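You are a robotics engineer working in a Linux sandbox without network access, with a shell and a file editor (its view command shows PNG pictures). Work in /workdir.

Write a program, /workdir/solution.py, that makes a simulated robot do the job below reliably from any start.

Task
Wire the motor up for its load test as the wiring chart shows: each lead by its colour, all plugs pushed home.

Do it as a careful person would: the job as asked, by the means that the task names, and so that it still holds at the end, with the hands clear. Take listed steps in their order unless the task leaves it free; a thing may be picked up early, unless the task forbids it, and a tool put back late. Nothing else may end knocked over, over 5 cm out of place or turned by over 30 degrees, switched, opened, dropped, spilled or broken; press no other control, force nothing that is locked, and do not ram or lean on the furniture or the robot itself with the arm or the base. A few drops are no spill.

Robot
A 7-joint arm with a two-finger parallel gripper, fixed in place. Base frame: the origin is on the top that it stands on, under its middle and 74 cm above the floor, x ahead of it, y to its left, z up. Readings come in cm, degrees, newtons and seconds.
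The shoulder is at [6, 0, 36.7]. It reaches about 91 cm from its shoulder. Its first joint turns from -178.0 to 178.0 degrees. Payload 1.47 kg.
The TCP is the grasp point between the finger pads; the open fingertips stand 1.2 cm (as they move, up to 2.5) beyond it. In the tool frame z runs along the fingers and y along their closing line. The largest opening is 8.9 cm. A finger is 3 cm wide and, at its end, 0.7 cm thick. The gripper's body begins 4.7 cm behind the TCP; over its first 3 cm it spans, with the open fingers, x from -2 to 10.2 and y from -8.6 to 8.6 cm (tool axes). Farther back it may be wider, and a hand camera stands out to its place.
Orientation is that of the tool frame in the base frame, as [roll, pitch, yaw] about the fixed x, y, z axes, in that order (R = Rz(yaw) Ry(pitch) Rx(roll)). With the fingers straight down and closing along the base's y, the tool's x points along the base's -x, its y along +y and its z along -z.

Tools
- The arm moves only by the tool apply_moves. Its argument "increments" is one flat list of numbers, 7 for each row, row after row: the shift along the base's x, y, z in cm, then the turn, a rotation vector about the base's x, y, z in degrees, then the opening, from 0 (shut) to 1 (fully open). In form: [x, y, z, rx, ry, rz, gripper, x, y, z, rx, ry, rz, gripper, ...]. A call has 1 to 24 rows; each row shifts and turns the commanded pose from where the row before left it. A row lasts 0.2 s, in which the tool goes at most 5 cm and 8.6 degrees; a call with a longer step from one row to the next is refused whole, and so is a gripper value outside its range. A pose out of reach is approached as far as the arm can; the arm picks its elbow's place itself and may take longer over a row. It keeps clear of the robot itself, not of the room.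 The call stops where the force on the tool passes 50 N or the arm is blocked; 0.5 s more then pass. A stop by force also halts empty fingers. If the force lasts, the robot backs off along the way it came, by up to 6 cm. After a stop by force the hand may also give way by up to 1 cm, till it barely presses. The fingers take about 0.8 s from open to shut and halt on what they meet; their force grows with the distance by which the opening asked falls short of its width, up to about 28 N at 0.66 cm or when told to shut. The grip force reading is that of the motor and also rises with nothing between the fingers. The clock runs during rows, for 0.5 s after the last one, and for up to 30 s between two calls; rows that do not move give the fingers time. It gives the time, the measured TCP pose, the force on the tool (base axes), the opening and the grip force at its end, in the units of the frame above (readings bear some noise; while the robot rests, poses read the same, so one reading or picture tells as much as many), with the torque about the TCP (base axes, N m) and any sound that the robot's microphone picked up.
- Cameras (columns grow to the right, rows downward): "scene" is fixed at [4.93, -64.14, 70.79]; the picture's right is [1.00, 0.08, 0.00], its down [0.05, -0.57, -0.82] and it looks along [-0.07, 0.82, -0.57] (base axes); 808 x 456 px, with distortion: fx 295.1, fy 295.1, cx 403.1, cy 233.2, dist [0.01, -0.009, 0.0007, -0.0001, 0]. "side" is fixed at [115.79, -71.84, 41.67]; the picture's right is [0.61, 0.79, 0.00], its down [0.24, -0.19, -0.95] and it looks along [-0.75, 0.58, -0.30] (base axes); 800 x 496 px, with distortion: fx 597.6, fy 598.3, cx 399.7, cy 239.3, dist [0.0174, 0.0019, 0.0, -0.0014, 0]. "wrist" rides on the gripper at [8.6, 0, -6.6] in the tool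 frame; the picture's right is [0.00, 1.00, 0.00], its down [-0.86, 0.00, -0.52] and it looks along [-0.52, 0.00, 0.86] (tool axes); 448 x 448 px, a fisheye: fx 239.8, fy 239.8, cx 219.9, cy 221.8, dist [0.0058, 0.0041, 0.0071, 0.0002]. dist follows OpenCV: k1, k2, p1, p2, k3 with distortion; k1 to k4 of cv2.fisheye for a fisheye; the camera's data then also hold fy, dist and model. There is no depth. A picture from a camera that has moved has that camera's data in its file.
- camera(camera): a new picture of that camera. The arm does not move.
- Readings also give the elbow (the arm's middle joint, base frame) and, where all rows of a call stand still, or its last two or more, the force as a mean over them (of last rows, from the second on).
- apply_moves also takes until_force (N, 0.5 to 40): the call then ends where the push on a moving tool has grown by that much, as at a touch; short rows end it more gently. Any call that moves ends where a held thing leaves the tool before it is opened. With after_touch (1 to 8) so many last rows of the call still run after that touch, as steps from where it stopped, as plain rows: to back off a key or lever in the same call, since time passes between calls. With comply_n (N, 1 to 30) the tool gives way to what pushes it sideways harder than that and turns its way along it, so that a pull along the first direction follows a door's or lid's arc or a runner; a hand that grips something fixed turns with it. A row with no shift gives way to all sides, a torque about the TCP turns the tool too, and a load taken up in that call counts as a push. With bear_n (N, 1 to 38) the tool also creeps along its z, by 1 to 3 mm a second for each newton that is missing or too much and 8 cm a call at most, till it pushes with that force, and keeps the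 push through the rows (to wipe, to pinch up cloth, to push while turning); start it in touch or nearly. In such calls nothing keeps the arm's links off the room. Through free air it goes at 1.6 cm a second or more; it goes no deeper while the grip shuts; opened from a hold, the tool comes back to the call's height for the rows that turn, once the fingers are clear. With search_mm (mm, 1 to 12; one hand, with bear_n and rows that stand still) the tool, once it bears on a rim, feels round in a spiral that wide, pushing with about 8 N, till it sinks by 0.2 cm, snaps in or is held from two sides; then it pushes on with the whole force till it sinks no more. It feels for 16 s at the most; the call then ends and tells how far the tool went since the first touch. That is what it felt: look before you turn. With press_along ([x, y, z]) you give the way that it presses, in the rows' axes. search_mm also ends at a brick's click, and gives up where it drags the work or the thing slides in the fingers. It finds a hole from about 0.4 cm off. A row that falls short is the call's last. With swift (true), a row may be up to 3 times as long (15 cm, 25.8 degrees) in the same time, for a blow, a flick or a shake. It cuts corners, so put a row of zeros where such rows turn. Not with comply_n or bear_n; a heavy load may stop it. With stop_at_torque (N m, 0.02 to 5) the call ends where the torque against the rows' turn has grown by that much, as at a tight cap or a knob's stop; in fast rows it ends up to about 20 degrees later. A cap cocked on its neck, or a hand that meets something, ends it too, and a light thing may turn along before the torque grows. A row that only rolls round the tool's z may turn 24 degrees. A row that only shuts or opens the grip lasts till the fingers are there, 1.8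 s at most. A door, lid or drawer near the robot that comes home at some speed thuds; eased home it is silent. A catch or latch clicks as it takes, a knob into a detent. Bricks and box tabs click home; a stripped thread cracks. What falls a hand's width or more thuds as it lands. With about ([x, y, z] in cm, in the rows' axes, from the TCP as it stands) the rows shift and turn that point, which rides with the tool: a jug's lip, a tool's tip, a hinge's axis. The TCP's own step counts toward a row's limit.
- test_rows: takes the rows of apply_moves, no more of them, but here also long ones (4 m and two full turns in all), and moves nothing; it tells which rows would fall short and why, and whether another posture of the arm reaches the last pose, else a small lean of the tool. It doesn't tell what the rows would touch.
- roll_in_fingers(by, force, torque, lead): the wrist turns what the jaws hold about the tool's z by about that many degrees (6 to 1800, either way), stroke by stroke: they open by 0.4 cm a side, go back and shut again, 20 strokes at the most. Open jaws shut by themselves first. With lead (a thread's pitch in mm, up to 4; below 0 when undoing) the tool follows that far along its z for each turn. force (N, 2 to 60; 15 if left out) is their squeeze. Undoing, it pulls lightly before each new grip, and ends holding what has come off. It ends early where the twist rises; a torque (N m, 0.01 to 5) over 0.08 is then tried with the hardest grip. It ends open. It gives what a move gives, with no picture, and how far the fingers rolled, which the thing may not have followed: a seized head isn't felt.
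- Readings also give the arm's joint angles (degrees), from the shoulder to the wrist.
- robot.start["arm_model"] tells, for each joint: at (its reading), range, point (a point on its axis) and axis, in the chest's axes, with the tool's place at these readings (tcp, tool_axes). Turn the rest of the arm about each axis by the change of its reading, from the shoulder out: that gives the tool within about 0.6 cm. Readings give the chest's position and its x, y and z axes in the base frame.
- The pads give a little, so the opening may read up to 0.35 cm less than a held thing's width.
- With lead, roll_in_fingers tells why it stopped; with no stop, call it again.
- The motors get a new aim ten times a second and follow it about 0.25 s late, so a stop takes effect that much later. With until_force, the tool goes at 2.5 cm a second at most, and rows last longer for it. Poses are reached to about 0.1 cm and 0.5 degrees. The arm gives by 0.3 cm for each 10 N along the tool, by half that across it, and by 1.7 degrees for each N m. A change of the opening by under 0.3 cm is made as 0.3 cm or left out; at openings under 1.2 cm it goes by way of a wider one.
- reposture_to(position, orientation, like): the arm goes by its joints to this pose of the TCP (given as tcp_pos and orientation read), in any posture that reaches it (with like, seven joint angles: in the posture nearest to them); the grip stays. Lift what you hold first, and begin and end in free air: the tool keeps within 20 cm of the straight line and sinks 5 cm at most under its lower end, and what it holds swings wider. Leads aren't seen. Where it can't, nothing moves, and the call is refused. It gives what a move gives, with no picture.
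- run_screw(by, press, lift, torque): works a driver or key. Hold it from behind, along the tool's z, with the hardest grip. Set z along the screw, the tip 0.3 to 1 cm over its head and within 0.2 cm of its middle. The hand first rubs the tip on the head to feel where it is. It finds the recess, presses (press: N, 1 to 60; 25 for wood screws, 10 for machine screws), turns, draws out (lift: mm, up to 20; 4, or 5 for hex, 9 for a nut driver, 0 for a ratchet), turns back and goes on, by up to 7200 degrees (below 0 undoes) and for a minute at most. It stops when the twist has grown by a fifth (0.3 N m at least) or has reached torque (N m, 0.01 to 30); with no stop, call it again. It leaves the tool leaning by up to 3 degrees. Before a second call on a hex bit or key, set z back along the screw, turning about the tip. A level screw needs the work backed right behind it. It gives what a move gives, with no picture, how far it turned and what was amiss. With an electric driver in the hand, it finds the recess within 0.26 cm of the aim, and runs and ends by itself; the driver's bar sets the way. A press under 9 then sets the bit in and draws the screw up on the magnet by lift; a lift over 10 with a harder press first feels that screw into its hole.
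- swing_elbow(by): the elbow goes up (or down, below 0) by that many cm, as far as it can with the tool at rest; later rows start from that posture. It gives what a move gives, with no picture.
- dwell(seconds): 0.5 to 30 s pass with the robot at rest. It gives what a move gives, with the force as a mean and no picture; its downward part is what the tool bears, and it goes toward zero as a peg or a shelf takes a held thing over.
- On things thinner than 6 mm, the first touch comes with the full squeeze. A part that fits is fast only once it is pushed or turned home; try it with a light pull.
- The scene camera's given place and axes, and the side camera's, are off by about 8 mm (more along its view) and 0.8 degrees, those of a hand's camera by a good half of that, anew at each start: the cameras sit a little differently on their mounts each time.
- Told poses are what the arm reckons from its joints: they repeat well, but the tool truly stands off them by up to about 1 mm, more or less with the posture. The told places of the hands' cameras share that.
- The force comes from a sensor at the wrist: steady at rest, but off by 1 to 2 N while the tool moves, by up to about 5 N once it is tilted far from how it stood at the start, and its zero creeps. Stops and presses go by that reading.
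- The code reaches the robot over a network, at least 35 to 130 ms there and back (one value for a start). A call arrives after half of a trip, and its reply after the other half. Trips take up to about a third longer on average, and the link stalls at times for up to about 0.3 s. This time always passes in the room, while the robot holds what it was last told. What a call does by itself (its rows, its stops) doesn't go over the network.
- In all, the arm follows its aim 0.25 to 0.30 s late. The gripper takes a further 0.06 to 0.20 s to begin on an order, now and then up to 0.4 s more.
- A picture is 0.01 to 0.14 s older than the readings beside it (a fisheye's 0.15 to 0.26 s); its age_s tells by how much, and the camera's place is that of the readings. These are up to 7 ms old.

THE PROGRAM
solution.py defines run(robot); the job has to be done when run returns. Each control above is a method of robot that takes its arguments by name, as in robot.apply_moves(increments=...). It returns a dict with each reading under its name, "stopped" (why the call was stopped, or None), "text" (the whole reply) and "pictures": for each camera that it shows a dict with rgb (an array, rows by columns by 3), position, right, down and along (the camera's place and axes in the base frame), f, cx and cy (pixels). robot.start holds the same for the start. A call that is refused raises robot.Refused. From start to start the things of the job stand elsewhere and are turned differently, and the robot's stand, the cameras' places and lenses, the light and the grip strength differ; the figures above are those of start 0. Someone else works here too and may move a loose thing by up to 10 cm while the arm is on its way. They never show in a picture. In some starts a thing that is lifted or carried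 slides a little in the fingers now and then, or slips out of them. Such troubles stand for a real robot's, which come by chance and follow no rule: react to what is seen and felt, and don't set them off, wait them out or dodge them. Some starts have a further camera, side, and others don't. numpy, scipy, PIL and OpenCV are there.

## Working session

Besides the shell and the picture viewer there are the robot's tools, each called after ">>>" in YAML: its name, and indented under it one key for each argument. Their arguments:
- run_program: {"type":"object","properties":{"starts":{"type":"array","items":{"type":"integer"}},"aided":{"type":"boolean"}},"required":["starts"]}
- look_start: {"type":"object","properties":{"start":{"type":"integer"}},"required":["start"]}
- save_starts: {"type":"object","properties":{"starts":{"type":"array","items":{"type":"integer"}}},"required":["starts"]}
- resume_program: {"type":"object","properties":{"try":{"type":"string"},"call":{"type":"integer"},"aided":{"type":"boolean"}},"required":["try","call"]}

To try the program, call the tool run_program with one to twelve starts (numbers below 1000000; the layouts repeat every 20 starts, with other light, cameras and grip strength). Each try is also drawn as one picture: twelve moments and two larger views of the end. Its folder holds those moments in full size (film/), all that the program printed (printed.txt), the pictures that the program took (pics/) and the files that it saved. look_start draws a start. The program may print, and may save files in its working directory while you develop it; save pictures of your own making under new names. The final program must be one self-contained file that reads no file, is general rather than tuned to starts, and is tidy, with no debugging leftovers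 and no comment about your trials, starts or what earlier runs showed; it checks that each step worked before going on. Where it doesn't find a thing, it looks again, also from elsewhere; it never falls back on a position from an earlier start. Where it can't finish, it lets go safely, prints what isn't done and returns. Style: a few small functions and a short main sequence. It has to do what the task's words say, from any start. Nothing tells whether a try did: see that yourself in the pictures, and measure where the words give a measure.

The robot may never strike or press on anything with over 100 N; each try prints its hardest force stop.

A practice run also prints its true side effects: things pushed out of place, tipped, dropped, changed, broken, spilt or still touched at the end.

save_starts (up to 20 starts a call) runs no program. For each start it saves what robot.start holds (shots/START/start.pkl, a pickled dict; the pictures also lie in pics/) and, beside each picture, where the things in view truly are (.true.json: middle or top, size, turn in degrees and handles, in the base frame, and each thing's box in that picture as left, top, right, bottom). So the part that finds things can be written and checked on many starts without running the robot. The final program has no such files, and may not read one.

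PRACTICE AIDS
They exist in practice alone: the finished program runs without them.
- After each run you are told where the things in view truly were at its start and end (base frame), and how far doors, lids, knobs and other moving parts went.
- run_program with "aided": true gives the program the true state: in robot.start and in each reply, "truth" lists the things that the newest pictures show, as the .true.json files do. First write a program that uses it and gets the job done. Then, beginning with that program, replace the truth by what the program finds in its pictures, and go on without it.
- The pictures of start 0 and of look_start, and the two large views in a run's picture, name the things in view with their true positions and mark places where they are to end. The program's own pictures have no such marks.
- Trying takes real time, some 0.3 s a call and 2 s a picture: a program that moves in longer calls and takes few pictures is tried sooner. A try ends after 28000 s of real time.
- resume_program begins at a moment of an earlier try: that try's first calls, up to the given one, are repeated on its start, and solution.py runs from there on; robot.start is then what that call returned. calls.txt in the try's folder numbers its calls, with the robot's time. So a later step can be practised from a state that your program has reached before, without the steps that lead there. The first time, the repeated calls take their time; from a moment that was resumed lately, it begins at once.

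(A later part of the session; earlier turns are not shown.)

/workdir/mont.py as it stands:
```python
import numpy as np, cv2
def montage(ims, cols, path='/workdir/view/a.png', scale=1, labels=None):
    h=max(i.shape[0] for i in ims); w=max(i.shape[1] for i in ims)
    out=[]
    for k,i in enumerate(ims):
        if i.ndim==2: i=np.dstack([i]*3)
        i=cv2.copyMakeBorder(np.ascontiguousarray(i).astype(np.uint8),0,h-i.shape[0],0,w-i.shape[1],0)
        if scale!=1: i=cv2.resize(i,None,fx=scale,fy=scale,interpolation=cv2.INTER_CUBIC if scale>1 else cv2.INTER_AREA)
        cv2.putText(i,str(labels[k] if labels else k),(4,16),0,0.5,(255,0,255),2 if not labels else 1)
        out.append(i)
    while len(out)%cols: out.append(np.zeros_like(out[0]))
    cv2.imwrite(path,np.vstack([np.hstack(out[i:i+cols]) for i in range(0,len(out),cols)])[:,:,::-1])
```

View /workdir/view/a.png

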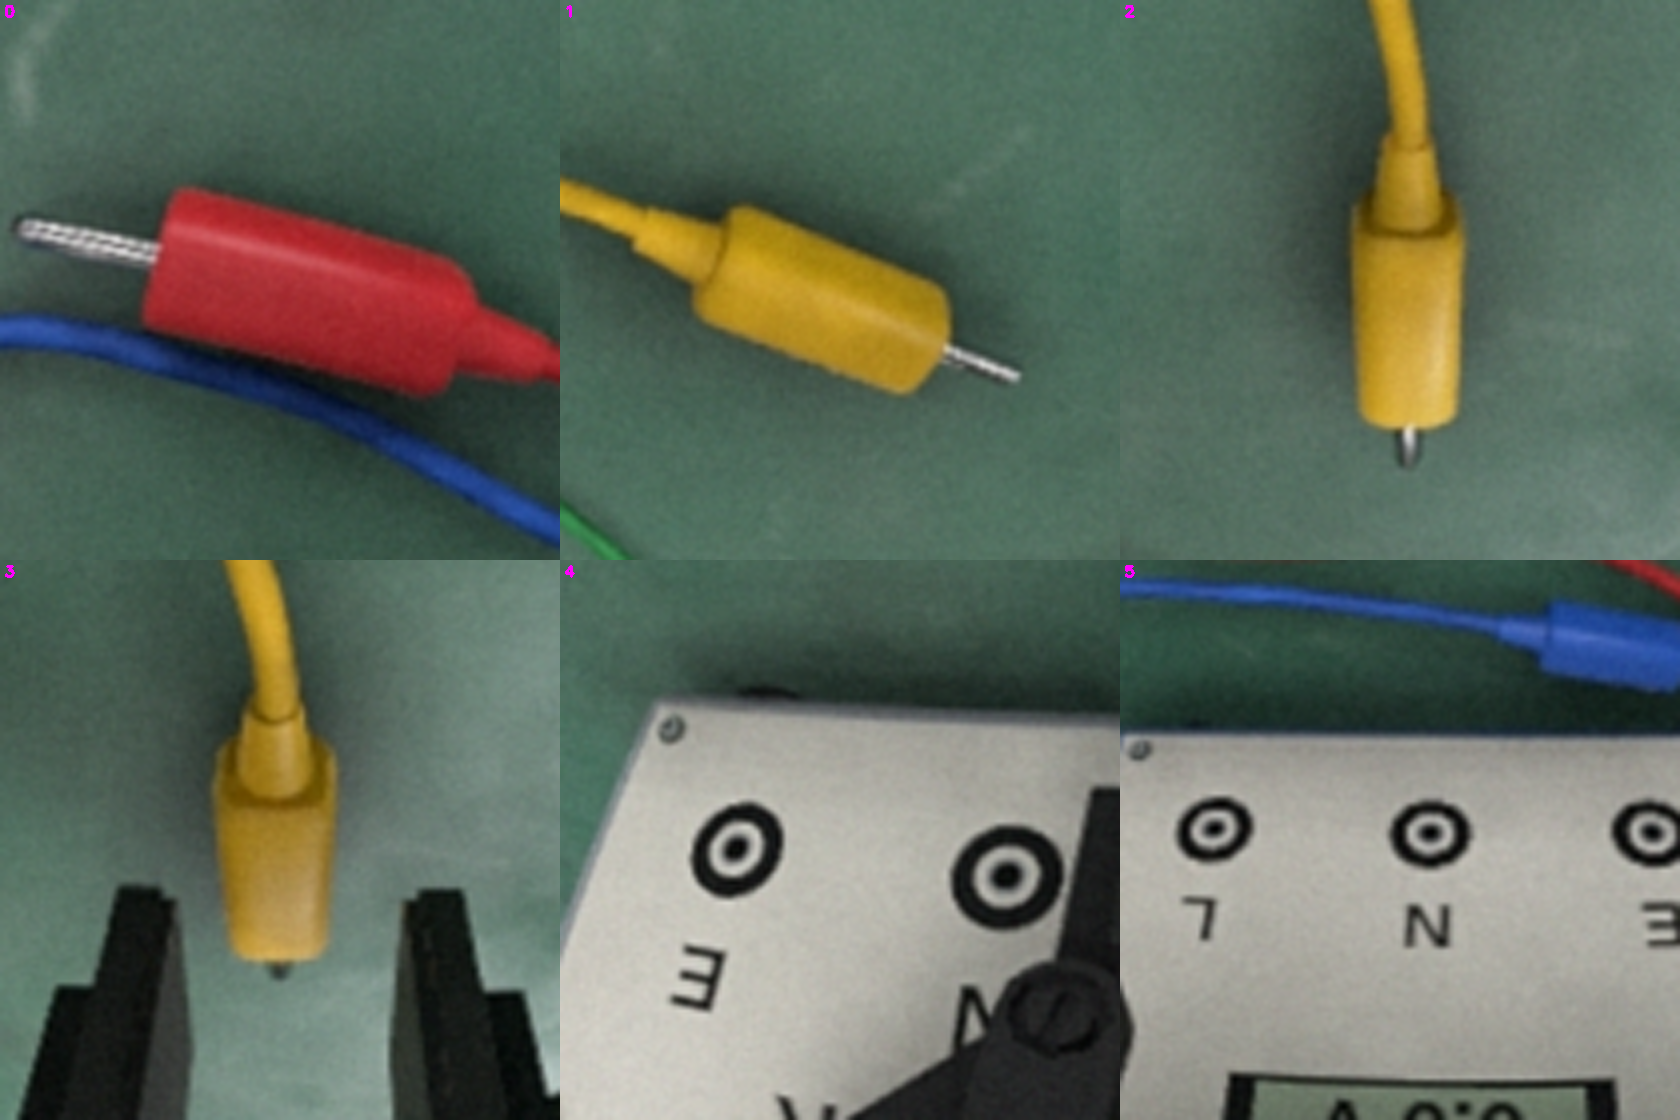

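```bash
cd /workdir; cat > geo.py <<'EOF'
import numpy as np, cv2, pickle
from scipy.spatial.transform import Rotation as Rot
MR=np.array([[0,1,0],[-0.8572,0,-0.515],[-0.515,0,0.8572]]).T
def axes(p): 
    M=np.column_stack([p['right'],p['down'],p['along']]); u,_,v=np.linalg.svd(M); return u@v
class Cam:
    def __init__(s,p,cal=np.zeros(6)):
        s.p=p; R=axes(p); s.pos=np.array(p['position'])+R@cal[:3]; s.R=R@Rot.from_rotvec(cal[3:]).as_matrix(); s.rgb=p['rgb']
    def px(s,X):
        p=s.p; c=(np.asarray(X,float)-s.pos)@s.R; k=p['dist']
        if p['model']=='fisheye':
            r=np.hypot(c[...,0],c[...,1])+1e-9; t=np.arctan2(r,c[...,2]); t2=t*t
            d=t*(1+t2*(k[0]+t2*(k[1]+t2*(k[2]+t2*k[3]))))/r; x=c[...,0]*d; y=c[...,1]*d
        else:
            x=c[...,0]/c[...,2]; y=c[...,1]/c[...,2]; r2=x*x+y*y; g=1+r2*(k[0]+r2*(k[1]+r2*k[4]))
            x,y=x*g+2*k[2]*x*y+k[3]*(r2+2*x*x), y*g+k[2]*(r2+2*y*y)+2*k[3]*x*y
        return np.stack([p['cx']+p['f']*x,p['cy']+p['fy']*y],-1)
    def ray(s,uv):
        p=s.p; uv=np.asarray(uv,float); x=(uv[...,0]-p['cx'])/p['f']; y=(uv[...,1]-p['cy'])/p['fy']; k=p['dist']
        if p['model']=='fisheye':
            d=np.hypot(x,y)+1e-9; t=d
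            for _ in range(6): t2=t*t; t=d/(1+t2*(k[0]+t2*(k[1]+t2*(k[2]+t2*k[3]))))
            c=np.stack([x/d*np.sin(t),y/d*np.sin(t),np.cos(t)],-1)
        else:
            K=np.array([[p['f'],0,p['cx']],[0,p['fy'],p['cy']],[0,0,1]])
            q=cv2.undistortPoints(uv.reshape(-1,1,2),K,np.array(k)).reshape(uv.shape)
            c=np.concatenate([q,np.ones(q.shape[:-1]+(1,))],-1)
        return c@s.R.T
    def onz(s,uv,z):
        d=s.ray(uv); return s.pos+d*((z-s.pos[2])/d[...,2])[...,None]
    def warp(s,X,img=None):
        m=s.px(X).astype(np.float32); return cv2.remap(s.rgb if img is None else img,m[...,0],m[...,1],cv2.INTER_LINEAR)
def rings(rgb):
    g=cv2.resize(rgb.astype(np.float32).mean(2),None,fx=3,fy=3,interpolation=cv2.INTER_CUBIC)
    bg=cv2.morphologyEx(g,cv2.MORPH_CLOSE,np.ones((45,45)))
    m=(g<0.55*bg).astype(np.uint8)
    cs,h=cv2.findContours(m,cv2.RETR_TREE,cv2.CHAIN_APPROX_NONE); out=[]
    for c,hh in zip(cs,h[0]):
        if hh[2]<0 or len(c)<40: continue
        ch=hh[2]
        if h[0][ch][2]<0: continue
        e=cv2.fitEllipse(c); a=cv2.contourArea(c)
        if abs(a/(np.pi*e[1][0]*e[1][1]/4)-1)>0.03 or e[1][1]>130: continue
        if not .2<cv2.contourArea(cs[ch])/a<.55: continue
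        out.append((np.array(e[0])-1)/3)
    return out
EOF
cat > t1.py <<'EOF'
from geo import *
from scipy.optimize import least_squares
L=pickle.load(open('runs/003_start0/log.pkl','rb'))
W=[r['pictures']['wrist'] for n,c,r in L if c=='wrist']
obs=[];pts=[]
for i,p in enumerate(W):
    c=Cam(p)
    for uv in rings(p['rgb']):
        X=c.onz(uv,3.6)
        d=[np.linalg.norm(X-q) for q in pts]
        if not d or min(d)>2: pts.append(X); k=len(pts)-1
        else: k=int(np.argmin(d))
        obs.append((i,k,uv))
n=len(pts)
def res(v):
    P=v[6:].reshape(-1,3)
    return np.concatenate([Cam(W[i],v[:6]).px(P[k])-uv for i,k,uv in obs]+[v[:3]/0.3*0.2,v[3:6]/0.006*0.2])
s=least_squares(res,np.r_[np.zeros(6),np.ravel(pts)],loss='soft_l1',f_scale=.5)
print(s.x[:3],np.degrees(s.x[3:6]),np.std(s.fun), len(obs))
P=s.x[6:].reshape(-1,3)
o=np.argsort(P[:,0])
for k in o: print(P[k].round(2),sum(b==k for a,b,c in obs))
print(np.linalg.norm(np.diff(P[o],axis=0),axis=1).round(2))
print(np.round(s.fun[:-6].reshape(-1,2),1).tolist())
pickle.dump((s.x[:6],P[o]),open('cal0.pkl','wb'))
EOF
python3 t1.py
```

```text
[0.16143474 0.06276149 0.12174023] [-0.07112516 -0.27033336 -0.31664527] 0.2712744664169122 32
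[-13.01  28.87 -12.24] 1
[15.55 16.82 -6.72] 1
[26.27 -7.03  4.29] 4
[31.07 -7.01  4.26] 3
[35.84 -6.9   4.18] 4
[46.9  -6.9   4.16] 5
[53.31 -6.98  4.33] 2
[53.31 -6.95  4.23] 5
[64.33 -7.1   4.36] 2
[69.04 -7.14  4.38] 3
[73.97 -6.82  4.21] 2
[31.49 28.37  4.8   4.77 11.06  6.41  0.1  11.03  4.71  4.95]
[[0.1, -0.1], [-0.0, -0.1], [0.7, -0.0], [0.4, -0.1], [-0.1, 0.2], [0.6, -0.2], [-0.0, 0.1], [1.0, 0.1], [-0.0, 0.3], [0.0, 0.5], [-0.0, 0.1], [0.1, 0.1], [0.0, -0.1], [0.5, -0.2], [-0.1, -0.1], [0.2, 0.2], [-0.6, -0.1], [-0.4, 0.1], [-0.2, -0.1], [-0.1, -0.0], [-0.0, -0.2], [-0.0, -0.0], [0.0, -0.0], [-0.2, -0.1], [-0.5, -0.2], [-0.8, 0.2], [0.0, 0.1], [0.3, 0.1], [0.1, -0.0], [-0.0, 0.3], [-0.2, -0.0], [-0.3, -0.3]]
```

```bash
cd /workdir; cat > t2.py <<'EOF'
from geo import *; from mont import *
L=pickle.load(open('runs/003_start0/log.pkl','rb'))
W=[r['pictures']['wrist'] for n,c,r in L if c=='wrist']
cal,P=pickle.load(open('cal0.pkl','rb'))
def grid(im,x0,z1,s):
    for k in range(-20,21,2):
        u=int((k-x0)*s); cv2.line(im,(u,0),(u,8),(255,0,0),1); cv2.putText(im,str(k),(u-5,22),0,.4,(255,0,0),1)
        v=int((z1-k)*s); cv2.line(im,(0,v),(8,v),(255,0,0),1); cv2.putText(im,str(k),(10,v+4),0,.4,(255,0,0),1)
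    return im
ims=[]
for i,x in ((1,31.07),(2,50.1),(3,69.1)):
    u,v=np.meshgrid(np.arange(-11,11,.04),np.arange(18,-1,-.04))
    ims.append(grid(Cam(W[i],cal).warp(np.stack([x+u,0*u-7,v],-1)),-11,18,25))
for x in (31.07,50.1,69.1):
    ims.append(grid(Cam(W[0],cal).warp(np.stack([x+u,0*u-7,v],-1)),-11,18,25))
montage(ims,3)
# gripper from side pictures
S=[r['pictures']['side'] for n,c,r in L if c=='side']
ims=[]
for k,yaw in ((4,231),(6,170)):
    f=np.array([np.cos(np.radians(yaw)),np.sin(np.radians(yaw)),0]); y=np.array([-f[1],f[0],0])
    a=-f if k==4 else np.array([np.cos(np.radians(51)),np.sin(np.radians(51)),0])
    u,v=np.meshgrid(np.arange(-12,13,.04),np.arange(22,-5,-.04))
    ims.append(grid(Cam(S[k]).warp(np.array([59,-25.6,4])+u[...,None]*a+v[...,None]*[0,0,1]),-12,22,25))
montage(ims,2,'view/b.png')
EOF
python3 t2.py
```

```text
(no output)
```

View /workdir/view/a.png

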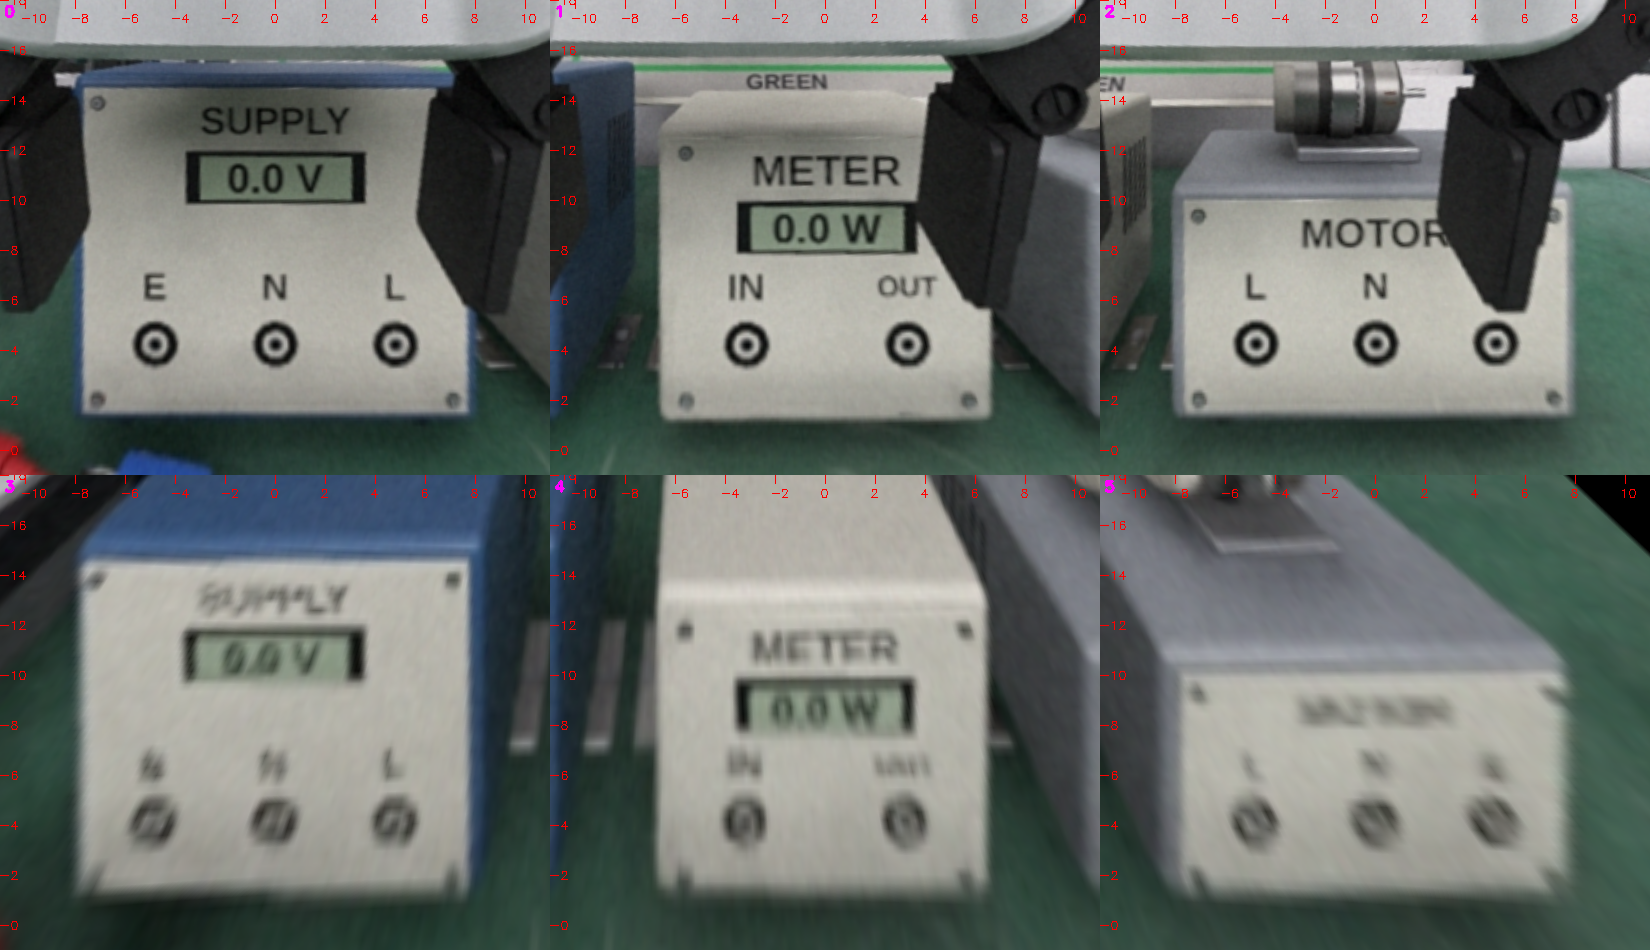

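View /workdir/view/b.png

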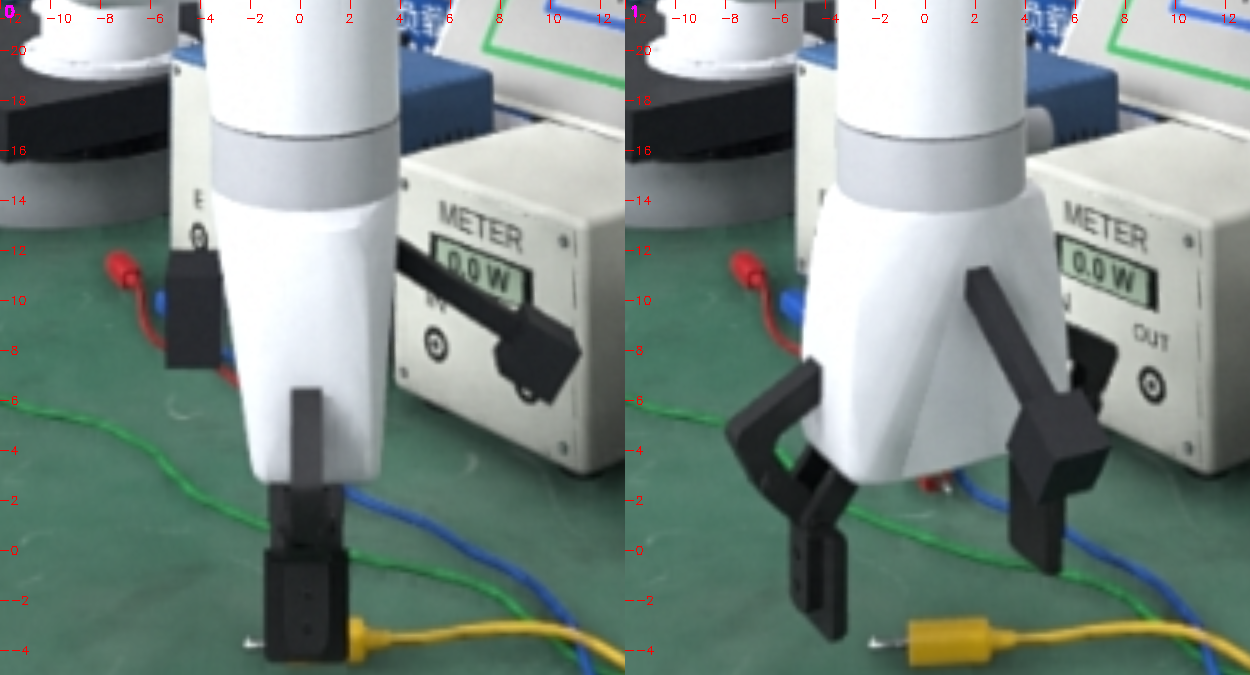

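```bash
cd /workdir
cat > solution.py <<'EOF'
import pickle, numpy as np
from scipy.spatial.transform import Rotation as Rot

LOG=[]
def R_of(r): return Rot.from_euler('xyz', r['orientation'], degrees=True).as_matrix()
def tool(yaw, tilt):
    f=np.array([np.cos(np.radians(yaw)),np.sin(np.radians(yaw)),0]); u=np.array([0,0,1.]); t=np.radians(tilt)
    z=f*np.sin(t)-u*np.cos(t); x=-f*np.cos(t)-u*np.sin(t)
    return np.column_stack([x,np.cross(z,x),z])
class A:
    def __init__(s,robot): s.robot=robot; s.r=robot.start; s.sync()
    def sync(s): s.p=np.array(s.r['tcp_pos']); s.R=R_of(s.r)
    def go(s,p,R,g,step=4,hold=0,**k):
        d=np.array(p)-s.p; w=Rot.from_matrix(R@s.R.T).as_rotvec(degrees=True)
        n=int(max(np.linalg.norm(d)/step,np.linalg.norm(w)/8))+1
        r=s.r=s.robot.apply_moves(increments=[float(v) for v in [*(d/n),*(w/n),g]]*n+[0,0,0,0,0,0,g]*hold,**k)
        print(np.round(p,2),r['tcp_pos'],r['orientation'],'F',r['contact_force'],r['ft_torque'],r['finger_gap'],r['finger_force'],r['stopped'],[l for l in r['text'].split('\n')[11:] if 'chest' not in l and 'joints allow' not in l])
        s.p=np.array(p,float); s.R=R
        if r['stopped']:
            s.sync()
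            if not k: pickle.dump(LOG,open('log.pkl','wb')); raise SystemExit
        return r
    def snap(s,name,cams=('wrist',)):
        for c in cams:
            r=s.robot.camera(camera=c); LOG.append((name,c,r,s.r))
def run(robot):
    a=A(robot)
    a.go([*a.p[:2],44],a.R,1)
    a.go([42,-15,44],a.R,1)
    e=Rot.from_matrix(tool(90,0)).as_euler('xyz',degrees=True)
    a.r=robot.reposture_to(position=[45,-15,30],orientation=[float(v) for v in e],like=[-20,0,0,120,0,60,70]); a.sync()
    a.go([68,-35,30],tool(52.3,0),.15); a.snap('g',('side',))
    a.go([68,-35,30],tool(142.3,0),.15); a.snap('g',('side',))
    a.go([68,-35,30],tool(142.3,0),.35); a.snap('g',('side',))
    T=24
    # table touch at several tilts
    for t in (0,T):
        a.go([50,-30,5],tool(200,t),.3)
        a.go([50,-30,1.5],tool(200,t),.3,step=.2,until_force=3)
        a.go([50,-30,5],tool(200,t),.3)
    yaw=231; f=np.array([np.cos(np.radians(yaw)),np.sin(np.radians(yaw)),0])
    front=np.array([58.9,-25.6,0])+.8*f
    R=tool(yaw,T); P=front-2.7*f
    a.go(P+[0,0,7],R,.3); a.snap('pre')
    a.go(P+[0,0,1.5],R,.3,step=.2,until_force=3)
    a.go(a.p+[0,0,.2],R,.3); a.snap('down')
    h=a.p[2]
    a.go(a.p,R,0,hold=4); a.snap('shut',('wrist','side'))
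    a.go(a.p+[0,0,6],R,0); a.snap('up',('wrist','side'))
    R=tool(90,T); z=h-.65+4.25
    a.go([53.3,-17,z+2],R,0); a.snap('carry',('wrist','side'))
    a.go([53.3,-7-2.7-1.6-.6,z],R,0,step=1,hold=2); a.snap('front',('wrist','side'))
    for k in range(12):
        r=a.go(a.p+[0,.25,0],R,0,step=.26,hold=2)
        if k in (2,5,8): a.snap('in')
        if abs(r['contact_force'][1])>25: break
    a.snap('in',('wrist','side'))
    a.go(a.p,R,.25,hold=3); a.snap('open')
    a.go(a.p+[0,-1.5,5],R,.25); a.snap('off',('wrist','side'))
    a.go(a.p+[0,-5,10],R,.25); a.snap('off',('wrist','side'))
    pickle.dump(LOG,open('log.pkl','wb'))
EOF
```

```text
(no output)
```

>>> run_program:
  starts: [0]

```text
start 0: the program crashed; ended at 30 s after 18 calls; force stops 0; side effects: none; picture: runs/004_start0/film.png
truly, at the start (base frame, cm): red test lead middle [33.2, -12.0, 0.3]; red test plug middle [18.9, -7.8, 0.7], turned 175.0 degrees; red test plug middle [47.5, -16.2, 0.7], turned 125.0 degrees; yellow test lead middle [70.2, -17.7, 0.6]; yellow test plug middle [58.9, -25.6, 0.7], turned 51.0 degrees; yellow test plug middle [84.6, -14.8, 0.7], turned 157.0 degrees; blue test lead middle [55.0, -15.1, 0.3]; blue test plug middle [26.2, -9.1, 0.7], turned 139.0 degrees; blue test plug middle [83.6, -20.8, 0.7], turned -159.0 degrees; green test lead middle [42.8, -20.8, 0.3]; green test plug middle [9.4, -26.7, 0.7], turned -155.0 degrees; green test plug middle [76.2, -14.8, 0.7], turned 14.0 degrees
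truly, at the end (base frame, cm): red test lead middle [33.2, -12.0, 0.3]; red test plug middle [18.9, -7.8, 0.7], turned 175.0 degrees; red test plug middle [47.5, -16.2, 0.7], turned 125.0 degrees; yellow test lead middle [70.2, -17.7, 0.6]; yellow test plug middle [58.9, -25.6, 0.7], turned 51.0 degrees; yellow test plug middle [84.6, -14.8, 0.7], turned 157.0 degrees; blue test lead middle [55.0, -15.1, 0.3]; blue test plug middle [26.2, -9.1, 0.7], turned 139.0 degrees; blue test plug middle [83.6, -20.8, 0.7], turned -159.0 degrees; green test lead middle [42.8, -20.8, 0.3]; green test plug middle [9.4, -26.7, 0.7], turned -155.0 degrees; green test plug middle [76.2, -14.8, 0.7], turned 14.0 degrees
 [67.02, -34.22, 29.9] [-179.9, -0.1, -36.4] F [0.0, 0.1, 0.2] [-0.02, 0.0, -0.01] 1.32 0.1 None []
[ 68 -35  30] [67.02, -34.22, 29.91] [-179.9, -0.1, -36.5] F [0.0, 0.1, 0.3] [-0.01, -0.01, 0.0] 3.12 0.2 None []
[ 50 -30   5] [49.12, -29.29, 4.99] [-180.0, -0.2, 21.5] F [0.3, 0.6, 0.4] [-0.08, 0.02, -0.01] 2.64 0.1 None []
[ 50.  -30.    1.5] [49.05, -29.34, 2.51] [-179.9, -0.1, 21.3] F [-0.2, 0.4, 0.7] [-0.02, 0.0, -0.01] 2.64 0.1 stopped in row 15: the force on the tool changed by as much as was asked; the commanded pose now lies on the row's line, as far along as the tool got ["stopped in row 15: the force on the tool changed by as much as was asked; the commanded pose now lies on the row's line, as far along as the tool got"]
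[ 50 -30   5] [49.97, -29.95, 4.98] [-179.8, -0.2, 19.8] F [0.1, 0.3, 0.0] [-0.05, 0.01, 0.01] 2.64 0.0 None []
[ 50 -30   5] [49.97, -29.91, 5.04] [179.8, 24.0, 19.7] F [0.1, 0.2, 0.0] [-0.01, -0.03, 0.01] 2.64 0.0 None []
[ 50.  -30.    1.5] [50.03, -29.97, 2.89] [179.9, 24.0, 19.8] F [0.1, 0.6, 0.6] [-0.01, 0.04, 0.01] 2.64 0.3 stopped in row 13: the force on the tool changed by as much as was asked; the commanded pose now lies on the row's line, as far along as the tool got ["stopped in row 13: the force on the tool changed by as much as was asked; the commanded pose now lies on the row's line, as far along as the tool got"]
[ 50 -30   5] [49.94, -29.97, 4.99] [179.8, 23.9, 19.8] F [0.3, -0.3, 0.0] [0.04, 0.02, -0.01] 2.64 0.1 None []
[ 60.1  -24.12   7.  ] [60.01, -24.11, 6.99] [-179.7, 24.0, 51.2] F [0.1, 0.2, -0.1] [-0.04, -0.01, 0.0] 2.64 0.1 None []
Traceback (most recent call last):
  File "solution.py", line 45, in run
    a.go(P+[0,0,1.5],R,.3,step=.2,until_force=3)
    ~~~~^^^^^^^^^^^^^^^^^^^^^^^^^^^^^^^^^^^^^^^^
  File "solution.py", line 16, in go
    r=s.r=s.robot.apply_moves(increments=[float(v) for v in [*(d/n),*(w/n),g]]*n+[0,0,0,0,0,0,g]*hold,**k)
          ~~~~~~~~~~~~~~~~~~~^^^^^^^^^^^^^^^^^^^^^^^^^^^^^^^^^^^^^^^^^^^^^^^^^^^^^^^^^^^^^^^^^^^^^^^^^^^^^
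Refused: increments must be a list of 7 to 168 entries
```

```bash
cd /workdir; head -5 runs/004_start0/printed.txt; sed -i 's/a.go(P+\[0,0,1.5\],R,.3,step=.2,until_force=3)/a.go(P+[0,0,3.5],R,.3); a.go(P+[0,0,2.3],R,.3,step=.1,until_force=3)/' solution.py; sed -i "s/\[l for l in r\['text'\].split('\\\\n')\[11:\] if 'chest' not in l and 'joints allow' not in l\]/[k for k in r if k not in s.robot.start and 'allow' not in k],r['joint angles'][6]/; s/,r\['stopped'\],\[k/,(r['stopped'] or '')[:40],[k/" solution.py; grep -n "print" solution.py
```

```text
[41.64 20.07 44.  ] [41.64, 20.03, 44.06] [-179.9, 0.0, 179.9] F [0.0, 0.6, 0.3] [-0.08, 0.0, 0.0] 8.88 0.0 None []
[ 42 -15  44] [42.0, -15.06, 43.96] [180.0, -0.1, 179.9] F [-0.2, 0.1, -0.1] [-0.02, -0.03, -0.01] 8.88 0.0 None []
[ 68 -35  30] [67.04, -34.27, 29.86] [-179.9, -0.4, -126.5] F [0.0, 0.3, -0.1] [-0.05, -0.01, 0.0] 1.32 0.1 None []
[ 68 -35  30] [67.02, -34.22, 29.9] [-179.9, -0.1, -36.4] F [0.0, 0.1, 0.2] [-0.02, 0.0, -0.01] 1.32 0.1 None []
[ 68 -35  30] [67.02, -34.22, 29.91] [-179.9, -0.1, -36.5] F [0.0, 0.1, 0.3] [-0.01, -0.01, 0.0] 3.12 0.2 None []
17:        print(np.round(p,2),r['tcp_pos'],r['orientation'],'F',r['contact_force'],r['ft_torque'],r['finger_gap'],r['finger_force'],(r['stopped'] or '')[:40],[k for k in r if k not in s.robot.start and 'allow' not in k],r['joint angles'][6])
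```

>>> run_program:
  starts: [0]

```text
start 0: the program ran to its end; ended at 69 s after 58 calls; force stops 0; side effects: none; picture: runs/005_start0/film.png
truly, at the start (base frame, cm): red test lead middle [33.2, -12.0, 0.3]; red test plug middle [18.9, -7.8, 0.7], turned 175.0 degrees; red test plug middle [47.5, -16.2, 0.7], turned 125.0 degrees; yellow test lead middle [70.2, -17.7, 0.6]; yellow test plug middle [58.9, -25.6, 0.7], turned 51.0 degrees; yellow test plug middle [84.6, -14.8, 0.7], turned 157.0 degrees; blue test lead middle [55.0, -15.1, 0.3]; blue test plug middle [26.2, -9.1, 0.7], turned 139.0 degrees; blue test plug middle [83.6, -20.8, 0.7], turned -159.0 degrees; green test lead middle [42.8, -20.8, 0.3]; green test plug middle [9.4, -26.7, 0.7], turned -155.0 degrees; green test plug middle [76.2, -14.8, 0.7], turned 14.0 degrees
truly, at the end (base frame, cm): red test lead middle [33.2, -12.0, 0.3]; red test plug middle [18.9, -7.8, 0.7], turned 175.0 degrees; red test plug middle [47.5, -16.2, 0.7], turned 125.0 degrees; yellow test lead middle [62.9, -16.3, 1.7]; yellow test plug middle [53.2, -8.5, 4.2], turned 89.0 degrees; yellow test plug middle [77.6, -17.4, 0.8], turned -91.0 degrees; blue test lead middle [54.9, -15.7, 0.3]; blue test plug middle [26.2, -9.1, 0.7], turned -165.0 degrees; blue test plug middle [83.6, -20.8, 0.7], turned 78.0 degrees; green test lead middle [42.7, -21.2, 0.3]; green test plug middle [9.4, -26.7, 0.7], turned -127.0 degrees; green test plug middle [75.6, -15.7, 0.7], turned 20.0 degrees
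 2.97] [-179.8, 23.9, 50.7] F [0.1, 0.0, -0.1] [0.0, 0.0, -0.01] 1.32 27.9  ['mean force'] -42.4
[ 60.14 -24.2    9.08] [60.08, -24.12, 9.03] [179.7, 23.9, 50.6] F [0.3, 0.2, -0.3] [-0.03, 0.02, -0.01] 1.32 27.6  [] -44.6
[ 53.3  -17.     8.68] [53.25, -16.97, 8.62] [179.5, 24.1, -90.2] F [0.4, -0.1, -0.4] [0.05, -0.01, 0.04] 1.32 28.0  [] 46.2
[ 53.3  -11.9    6.68] [53.25, -11.84, 6.69] [179.6, 24.1, -90.2] F [0.1, -0.1, -0.2] [0.02, -0.03, 0.02] 1.32 28.0  ['mean force'] 48.0
[ 53.3  -11.65   6.68] [53.26, -11.64, 6.66] [179.6, 24.1, -90.2] F [0.4, 0.0, -0.1] [0.0, 0.0, 0.04] 1.32 27.9  ['mean force'] 48.1
[ 53.3  -11.4    6.68] [53.33, -11.35, 6.65] [179.6, 24.0, -90.2] F [0.0, -1.0, -0.6] [-0.06, -0.01, 0.04] 1.32 28.2  ['mean force'] 49.3
[ 53.3  -11.15   6.68] [53.28, -11.2, 6.57] [179.5, 23.8, -90.2] F [-0.8, -2.4, -1.8] [-0.14, -0.03, 0.05] 1.32 28.0  ['mean force'] 49.5
[ 53.3  -10.9    6.68] [53.25, -10.94, 6.59] [179.4, 23.7, -90.2] F [-1.3, -3.5, -2.5] [-0.15, 0.01, 0.08] 1.32 28.3  ['mean force'] 49.7
[ 53.3  -10.65   6.68] [53.24, -10.89, 6.59] [179.5, 23.6, -90.2] F [-1.3, -5.3, -2.9] [-0.2, 0.0, 0.07] 1.32 27.8  ['mean force'] 49.8
[ 53.3  -10.4    6.68] [53.2, -10.82, 6.59] [179.9, 23.4, -90.3] F [-1.0, -7.6, -3.3] [-0.28, 0.0, 0.07] 1.32 28.0  ['mean force'] 49.6
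[ 53.3  -10.15   6.68] [53.2, -10.44, 6.57] [179.9, 23.6, -90.2] F [-0.8, -6.1, -3.1] [-0.21, -0.04, 0.05] 1.32 28.1  ['mean force'] 49.6
[53.3  -9.9   6.68] [53.19, -10.43, 6.58] [179.9, 23.4, -90.3] F [-0.8, -8.3, -3.1] [-0.27, -0.02, 0.06] 1.32 28.1  ['mean force'] 49.8
[53.3  -9.65  6.68] [53.19, -10.42, 6.59] [179.8, 23.3, -90.4] F [-2.2, -10.8, -3.0] [-0.31, 0.02, 0.11] 1.32 27.9  ['mean force'] 50.0
[53.3  -9.4   6.68] [53.18, -10.41, 6.61] [179.9, 23.0, -90.6] F [-2.3, -13.8, -3.9] [-0.43, 0.01, 0.11] 1.32 27.9  ['mean force'] 50.3
[53.3  -9.15  6.68] [53.16, -10.39, 6.62] [179.9, 22.8, -90.7] F [-1.9, -16.2, -4.9] [-0.46, 0.01, 0.1] 1.32 28.2  ['mean force'] 50.4
[53.3  -8.9   6.68] [53.18, -10.39, 6.63] [179.9, 22.6, -90.9] F [-3.2, -19.5, -5.2] [-0.53, 0.03, 0.14] 1.32 28.2  ['mean force'] 50.7
[53.3  -8.9   6.68] [53.18, -10.4, 6.62] [179.9, 22.8, -90.9] F [0.1, 0.2, 0.2] [-0.03, -0.02, 0.01] 2.21 0.0  ['mean force'] 50.5
[ 53.3  -10.4   11.68] [53.26, -10.31, 11.66] [179.8, 23.7, -90.4] F [0.5, 0.0, -0.1] [0.01, 0.04, 0.03] 2.21 0.1  [] 51.9
[ 53.3  -15.4   21.68] [53.24, -15.31, 21.69] [179.8, 23.7, -90.4] F [-0.1, 0.3, -0.2] [-0.02, -0.04, 0.01] 2.21 0.0  [] 52.8
```

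```bash
cd /workdir; sed -n 9,18p runs/005_start0/printed.txt | cut -c1-170; cat > t3.py <<'EOF'
from geo import *; from mont import *
L=pickle.load(open('runs/005_start0/log.pkl','rb'))
W=[(n,r['pictures']['wrist']) for n,c,r,_ in L if c=='wrist']
montage([p['rgb'][190:340,145:295] for n,p in W],6,scale=2,labels=[n for n,p in W])
S=[(n,r['pictures']['side'],m) for n,c,r,m in L if c=='side']
def grid(im,x0,z1,s):
    for k in range(-20,21,2):
        u=int((k-x0)*s); cv2.line(im,(u,0),(u,8),(255,0,0),1); cv2.putText(im,str(k),(u-5,22),0,.4,(255,0,0),1)
        v=int((z1-k)*s); cv2.line(im,(0,v),(8,v),(255,0,0),1); cv2.putText(im,str(k),(10,v+4),0,.4,(255,0,0),1)
    return im
ims=[]
for n,p,m in S[:3]:
    u,v=np.meshgrid(np.arange(-10,13,.05),np.arange(20,-4,-.05))
    a=np.array([np.cos(np.radians(53.5)),np.sin(np.radians(53.5)),0])
    ims.append(grid(Cam(p).warp(np.array(m['tcp_pos'])-u[...,None]*a+v[...,None]*[0,0,1]),-10,20,20))
for n,p,m in [S[i] for i in (3,7,8)]:
    ims.append(cv2.resize(p['rgb'][200:440,350:580],None,fx=2,fy=2))
montage(ims,3,'view/b.png')
EOF
python3 t3.py
```

```text
[ 50 -30   5] [50.06, -30.01, 5.03] [180.0, 24.0, 19.9] F [0.1, 0.2, -0.2] [-0.02, 0.0, 0.0] 2.64 0.0  [] -27.5
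[ 50.  -30.    1.5] [50.0, -30.02, 2.9] [180.0, 24.0, 19.9] F [-0.1, 0.0, 0.5] [0.02, -0.01, -0.01] 2.64 0.0 stopped in row 13: the force on the tool ['stopped in row 13'
[ 50 -30   5] [50.06, -30.0, 4.95] [180.0, 24.0, 19.9] F [0.1, 0.2, 0.0] [-0.03, -0.01, 0.01] 2.64 0.1  [] -27.5
[ 60.1  -24.12   7.  ] [60.09, -24.17, 6.98] [-179.6, 23.9, 50.9] F [0.2, 0.1, -0.2] [-0.03, 0.02, -0.02] 2.64 0.1  [] -44.1
[ 60.1  -24.12   3.5 ] [60.11, -24.19, 3.57] [-179.8, 23.9, 51.2] F [0.1, 0.1, 0.1] [-0.02, -0.01, -0.01] 2.64 0.2  [] -42.9
[ 60.1  -24.12   2.3 ] [60.14, -24.2, 2.88] [-179.8, 23.9, 51.2] F [-0.3, 0.3, 0.4] [-0.02, 0.0, -0.01] 2.64 0.1 stopped in row 11: the force on the tool ['stopped in row
[ 60.14 -24.2    3.08] [60.15, -24.1, 2.97] [-179.8, 24.0, 51.2] F [0.2, 0.1, 0.0] [-0.02, 0.02, -0.01] 2.64 0.1  [] -42.7
[ 60.14 -24.2    3.08] [60.15, -24.11, 2.97] [-179.8, 23.9, 50.7] F [0.1, 0.0, -0.1] [0.0, 0.0, -0.01] 1.32 27.9  ['mean force'] -42.4
[ 60.14 -24.2    9.08] [60.08, -24.12, 9.03] [179.7, 23.9, 50.6] F [0.3, 0.2, -0.3] [-0.03, 0.02, -0.01] 1.32 27.6  [] -44.6
[ 53.3  -17.     8.68] [53.25, -16.97, 8.62] [179.5, 24.1, -90.2] F [0.4, -0.1, -0.4] [0.05, -0.01, 0.04] 1.32 28.0  [] 46.2
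```

View /workdir/view/a.png

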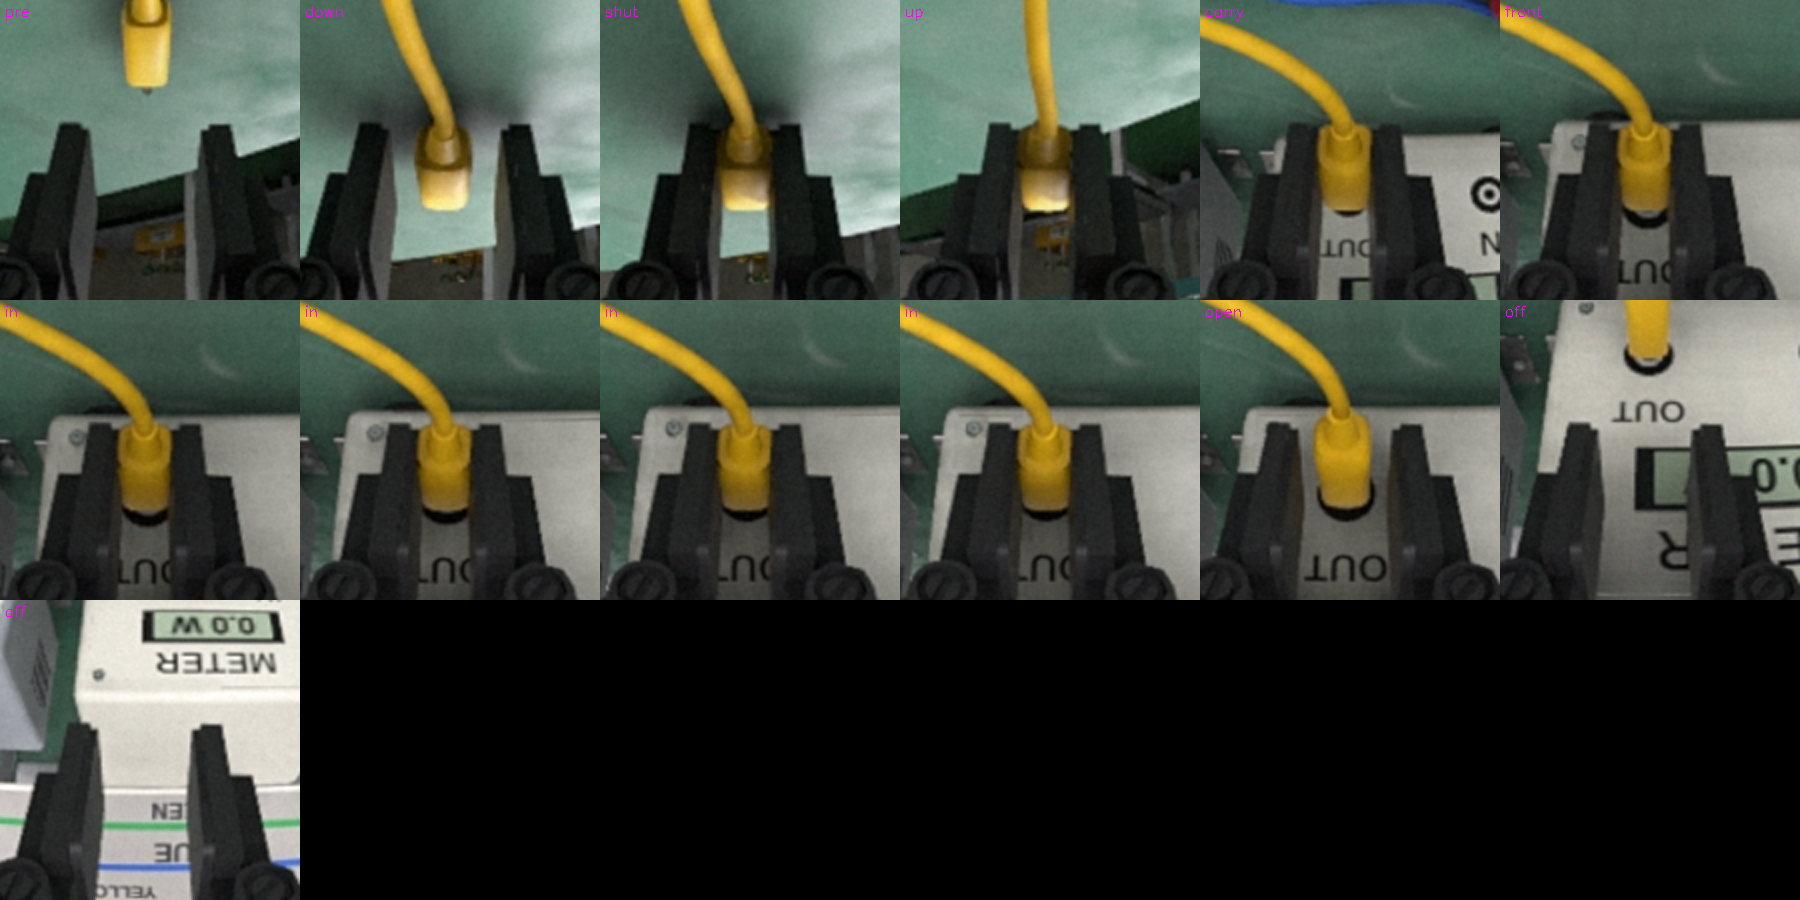

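View /workdir/view/b.png

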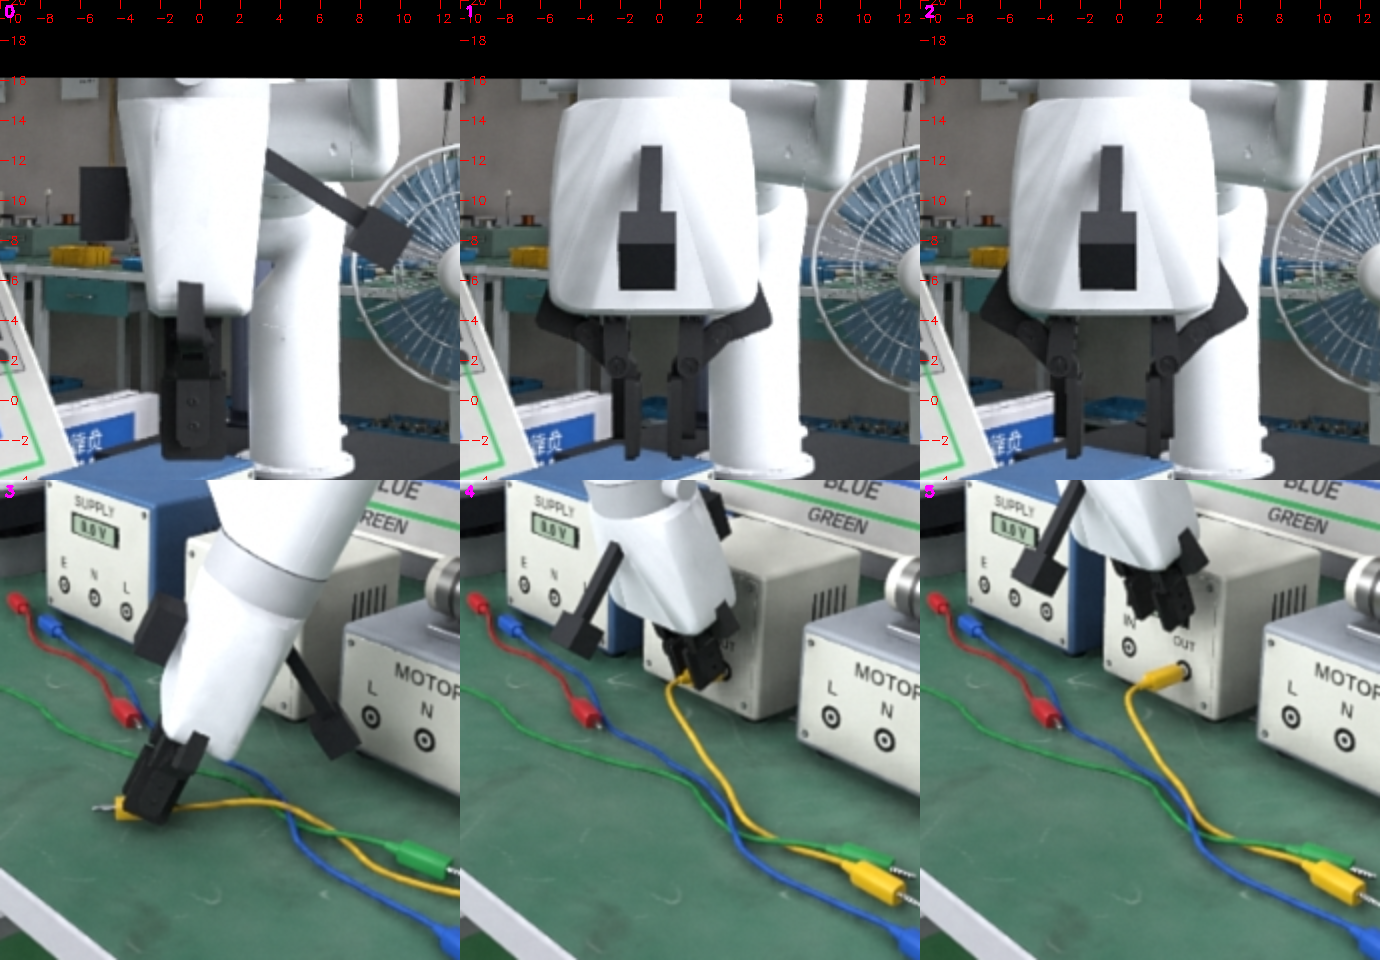

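```bash
cd /workdir; sed -n '30,58p' runs/005_start0/calls.txt | tr '\n' ';'; cat > head.py <<'EOF'
import pickle, numpy as np
from scipy.spatial.transform import Rotation as Rot

LOG=[]
def R_of(r): return Rot.from_euler('xyz', r['orientation'], degrees=True).as_matrix()
def tool(yaw, tilt):
    f=np.array([np.cos(np.radians(yaw)),np.sin(np.radians(yaw)),0]); u=np.array([0,0,1.]); t=np.radians(tilt)
    z=f*np.sin(t)-u*np.cos(t); x=-f*np.cos(t)-u*np.sin(t)
    return np.column_stack([x,np.cross(z,x),z])
class A:
    def __init__(s,robot): s.robot=robot; s.r=robot.start; s.sync()
    def sync(s): s.p=np.array(s.r['tcp_pos']); s.R=R_of(s.r)
    def go(s,p,R,g,step=4,hold=0,**k):
        d=np.array(p)-s.p; w=Rot.from_matrix(R@s.R.T).as_rotvec(degrees=True)
        n=int(max(np.linalg.norm(d)/step,np.linalg.norm(w)/8))+1
        r=s.r=s.robot.apply_moves(increments=[float(v) for v in [*(d/n),*(w/n),g]]*n+[0,0,0,0,0,0,g]*hold,**k)
        print(np.round(p,2),r['tcp_pos'],r['orientation'],'F',r['contact_force'],r['ft_torque'],r['finger_gap'],[l[:200] for l in r['text'].split('\n')[9:] if not any(q in l for q in('chest','joints allow','mean force'))])
        s.p=np.array(p,float); s.R=R
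        if r['stopped']:
            s.sync()
            if not k: pickle.dump(LOG,open('log.pkl','wb')); raise SystemExit
        return r
    def snap(s,name,cams=('wrist',)):
        for c in cams:
            r=s.robot.camera(camera=c); LOG.append((name,c,r,s.r))
EOF
python3 - <<'EOF'
from geo import *; from mont import *
L=pickle.load(open('runs/005_start0/log.pkl','rb'))
W=[r['pictures']['wrist']['rgb'] for n,c,r,_ in L if c=='wrist']
S=[r['pictures']['side']['rgb'] for n,c,r,m in L if c=='side']
montage([W[-2][165:235,185:255],S[-2][265:335,445:515],S[-1][265:335,445:515]],3,scale=7)
EOF
```

```text
30 46.3 s camera;31 48.5 s apply_moves;32 48.6 s camera;33 48.7 s camera;34 50.0 s apply_moves;35 51.2 s apply_moves;36 52.4 s apply_moves;37 52.5 s camera;38 53.7 s apply_moves;39 55.0 s apply_moves;40 56.2 s apply_moves;41 56.3 s camera;42 57.5 s apply_moves;43 58.8 s apply_moves;44 60.0 s apply_moves;45 60.1 s camera;46 61.3 s apply_moves;47 62.5 s apply_moves;48 63.8 s apply_moves;49 63.9 s camera;50 64.0 s camera;51 66.5 s apply_moves;52 66.5 s camera;53 67.6 s apply_moves;54 67.6 s camera;55 67.7 s camera;56 69.0 s apply_moves;57 69.1 s camera;58 69.1 s camera;
```

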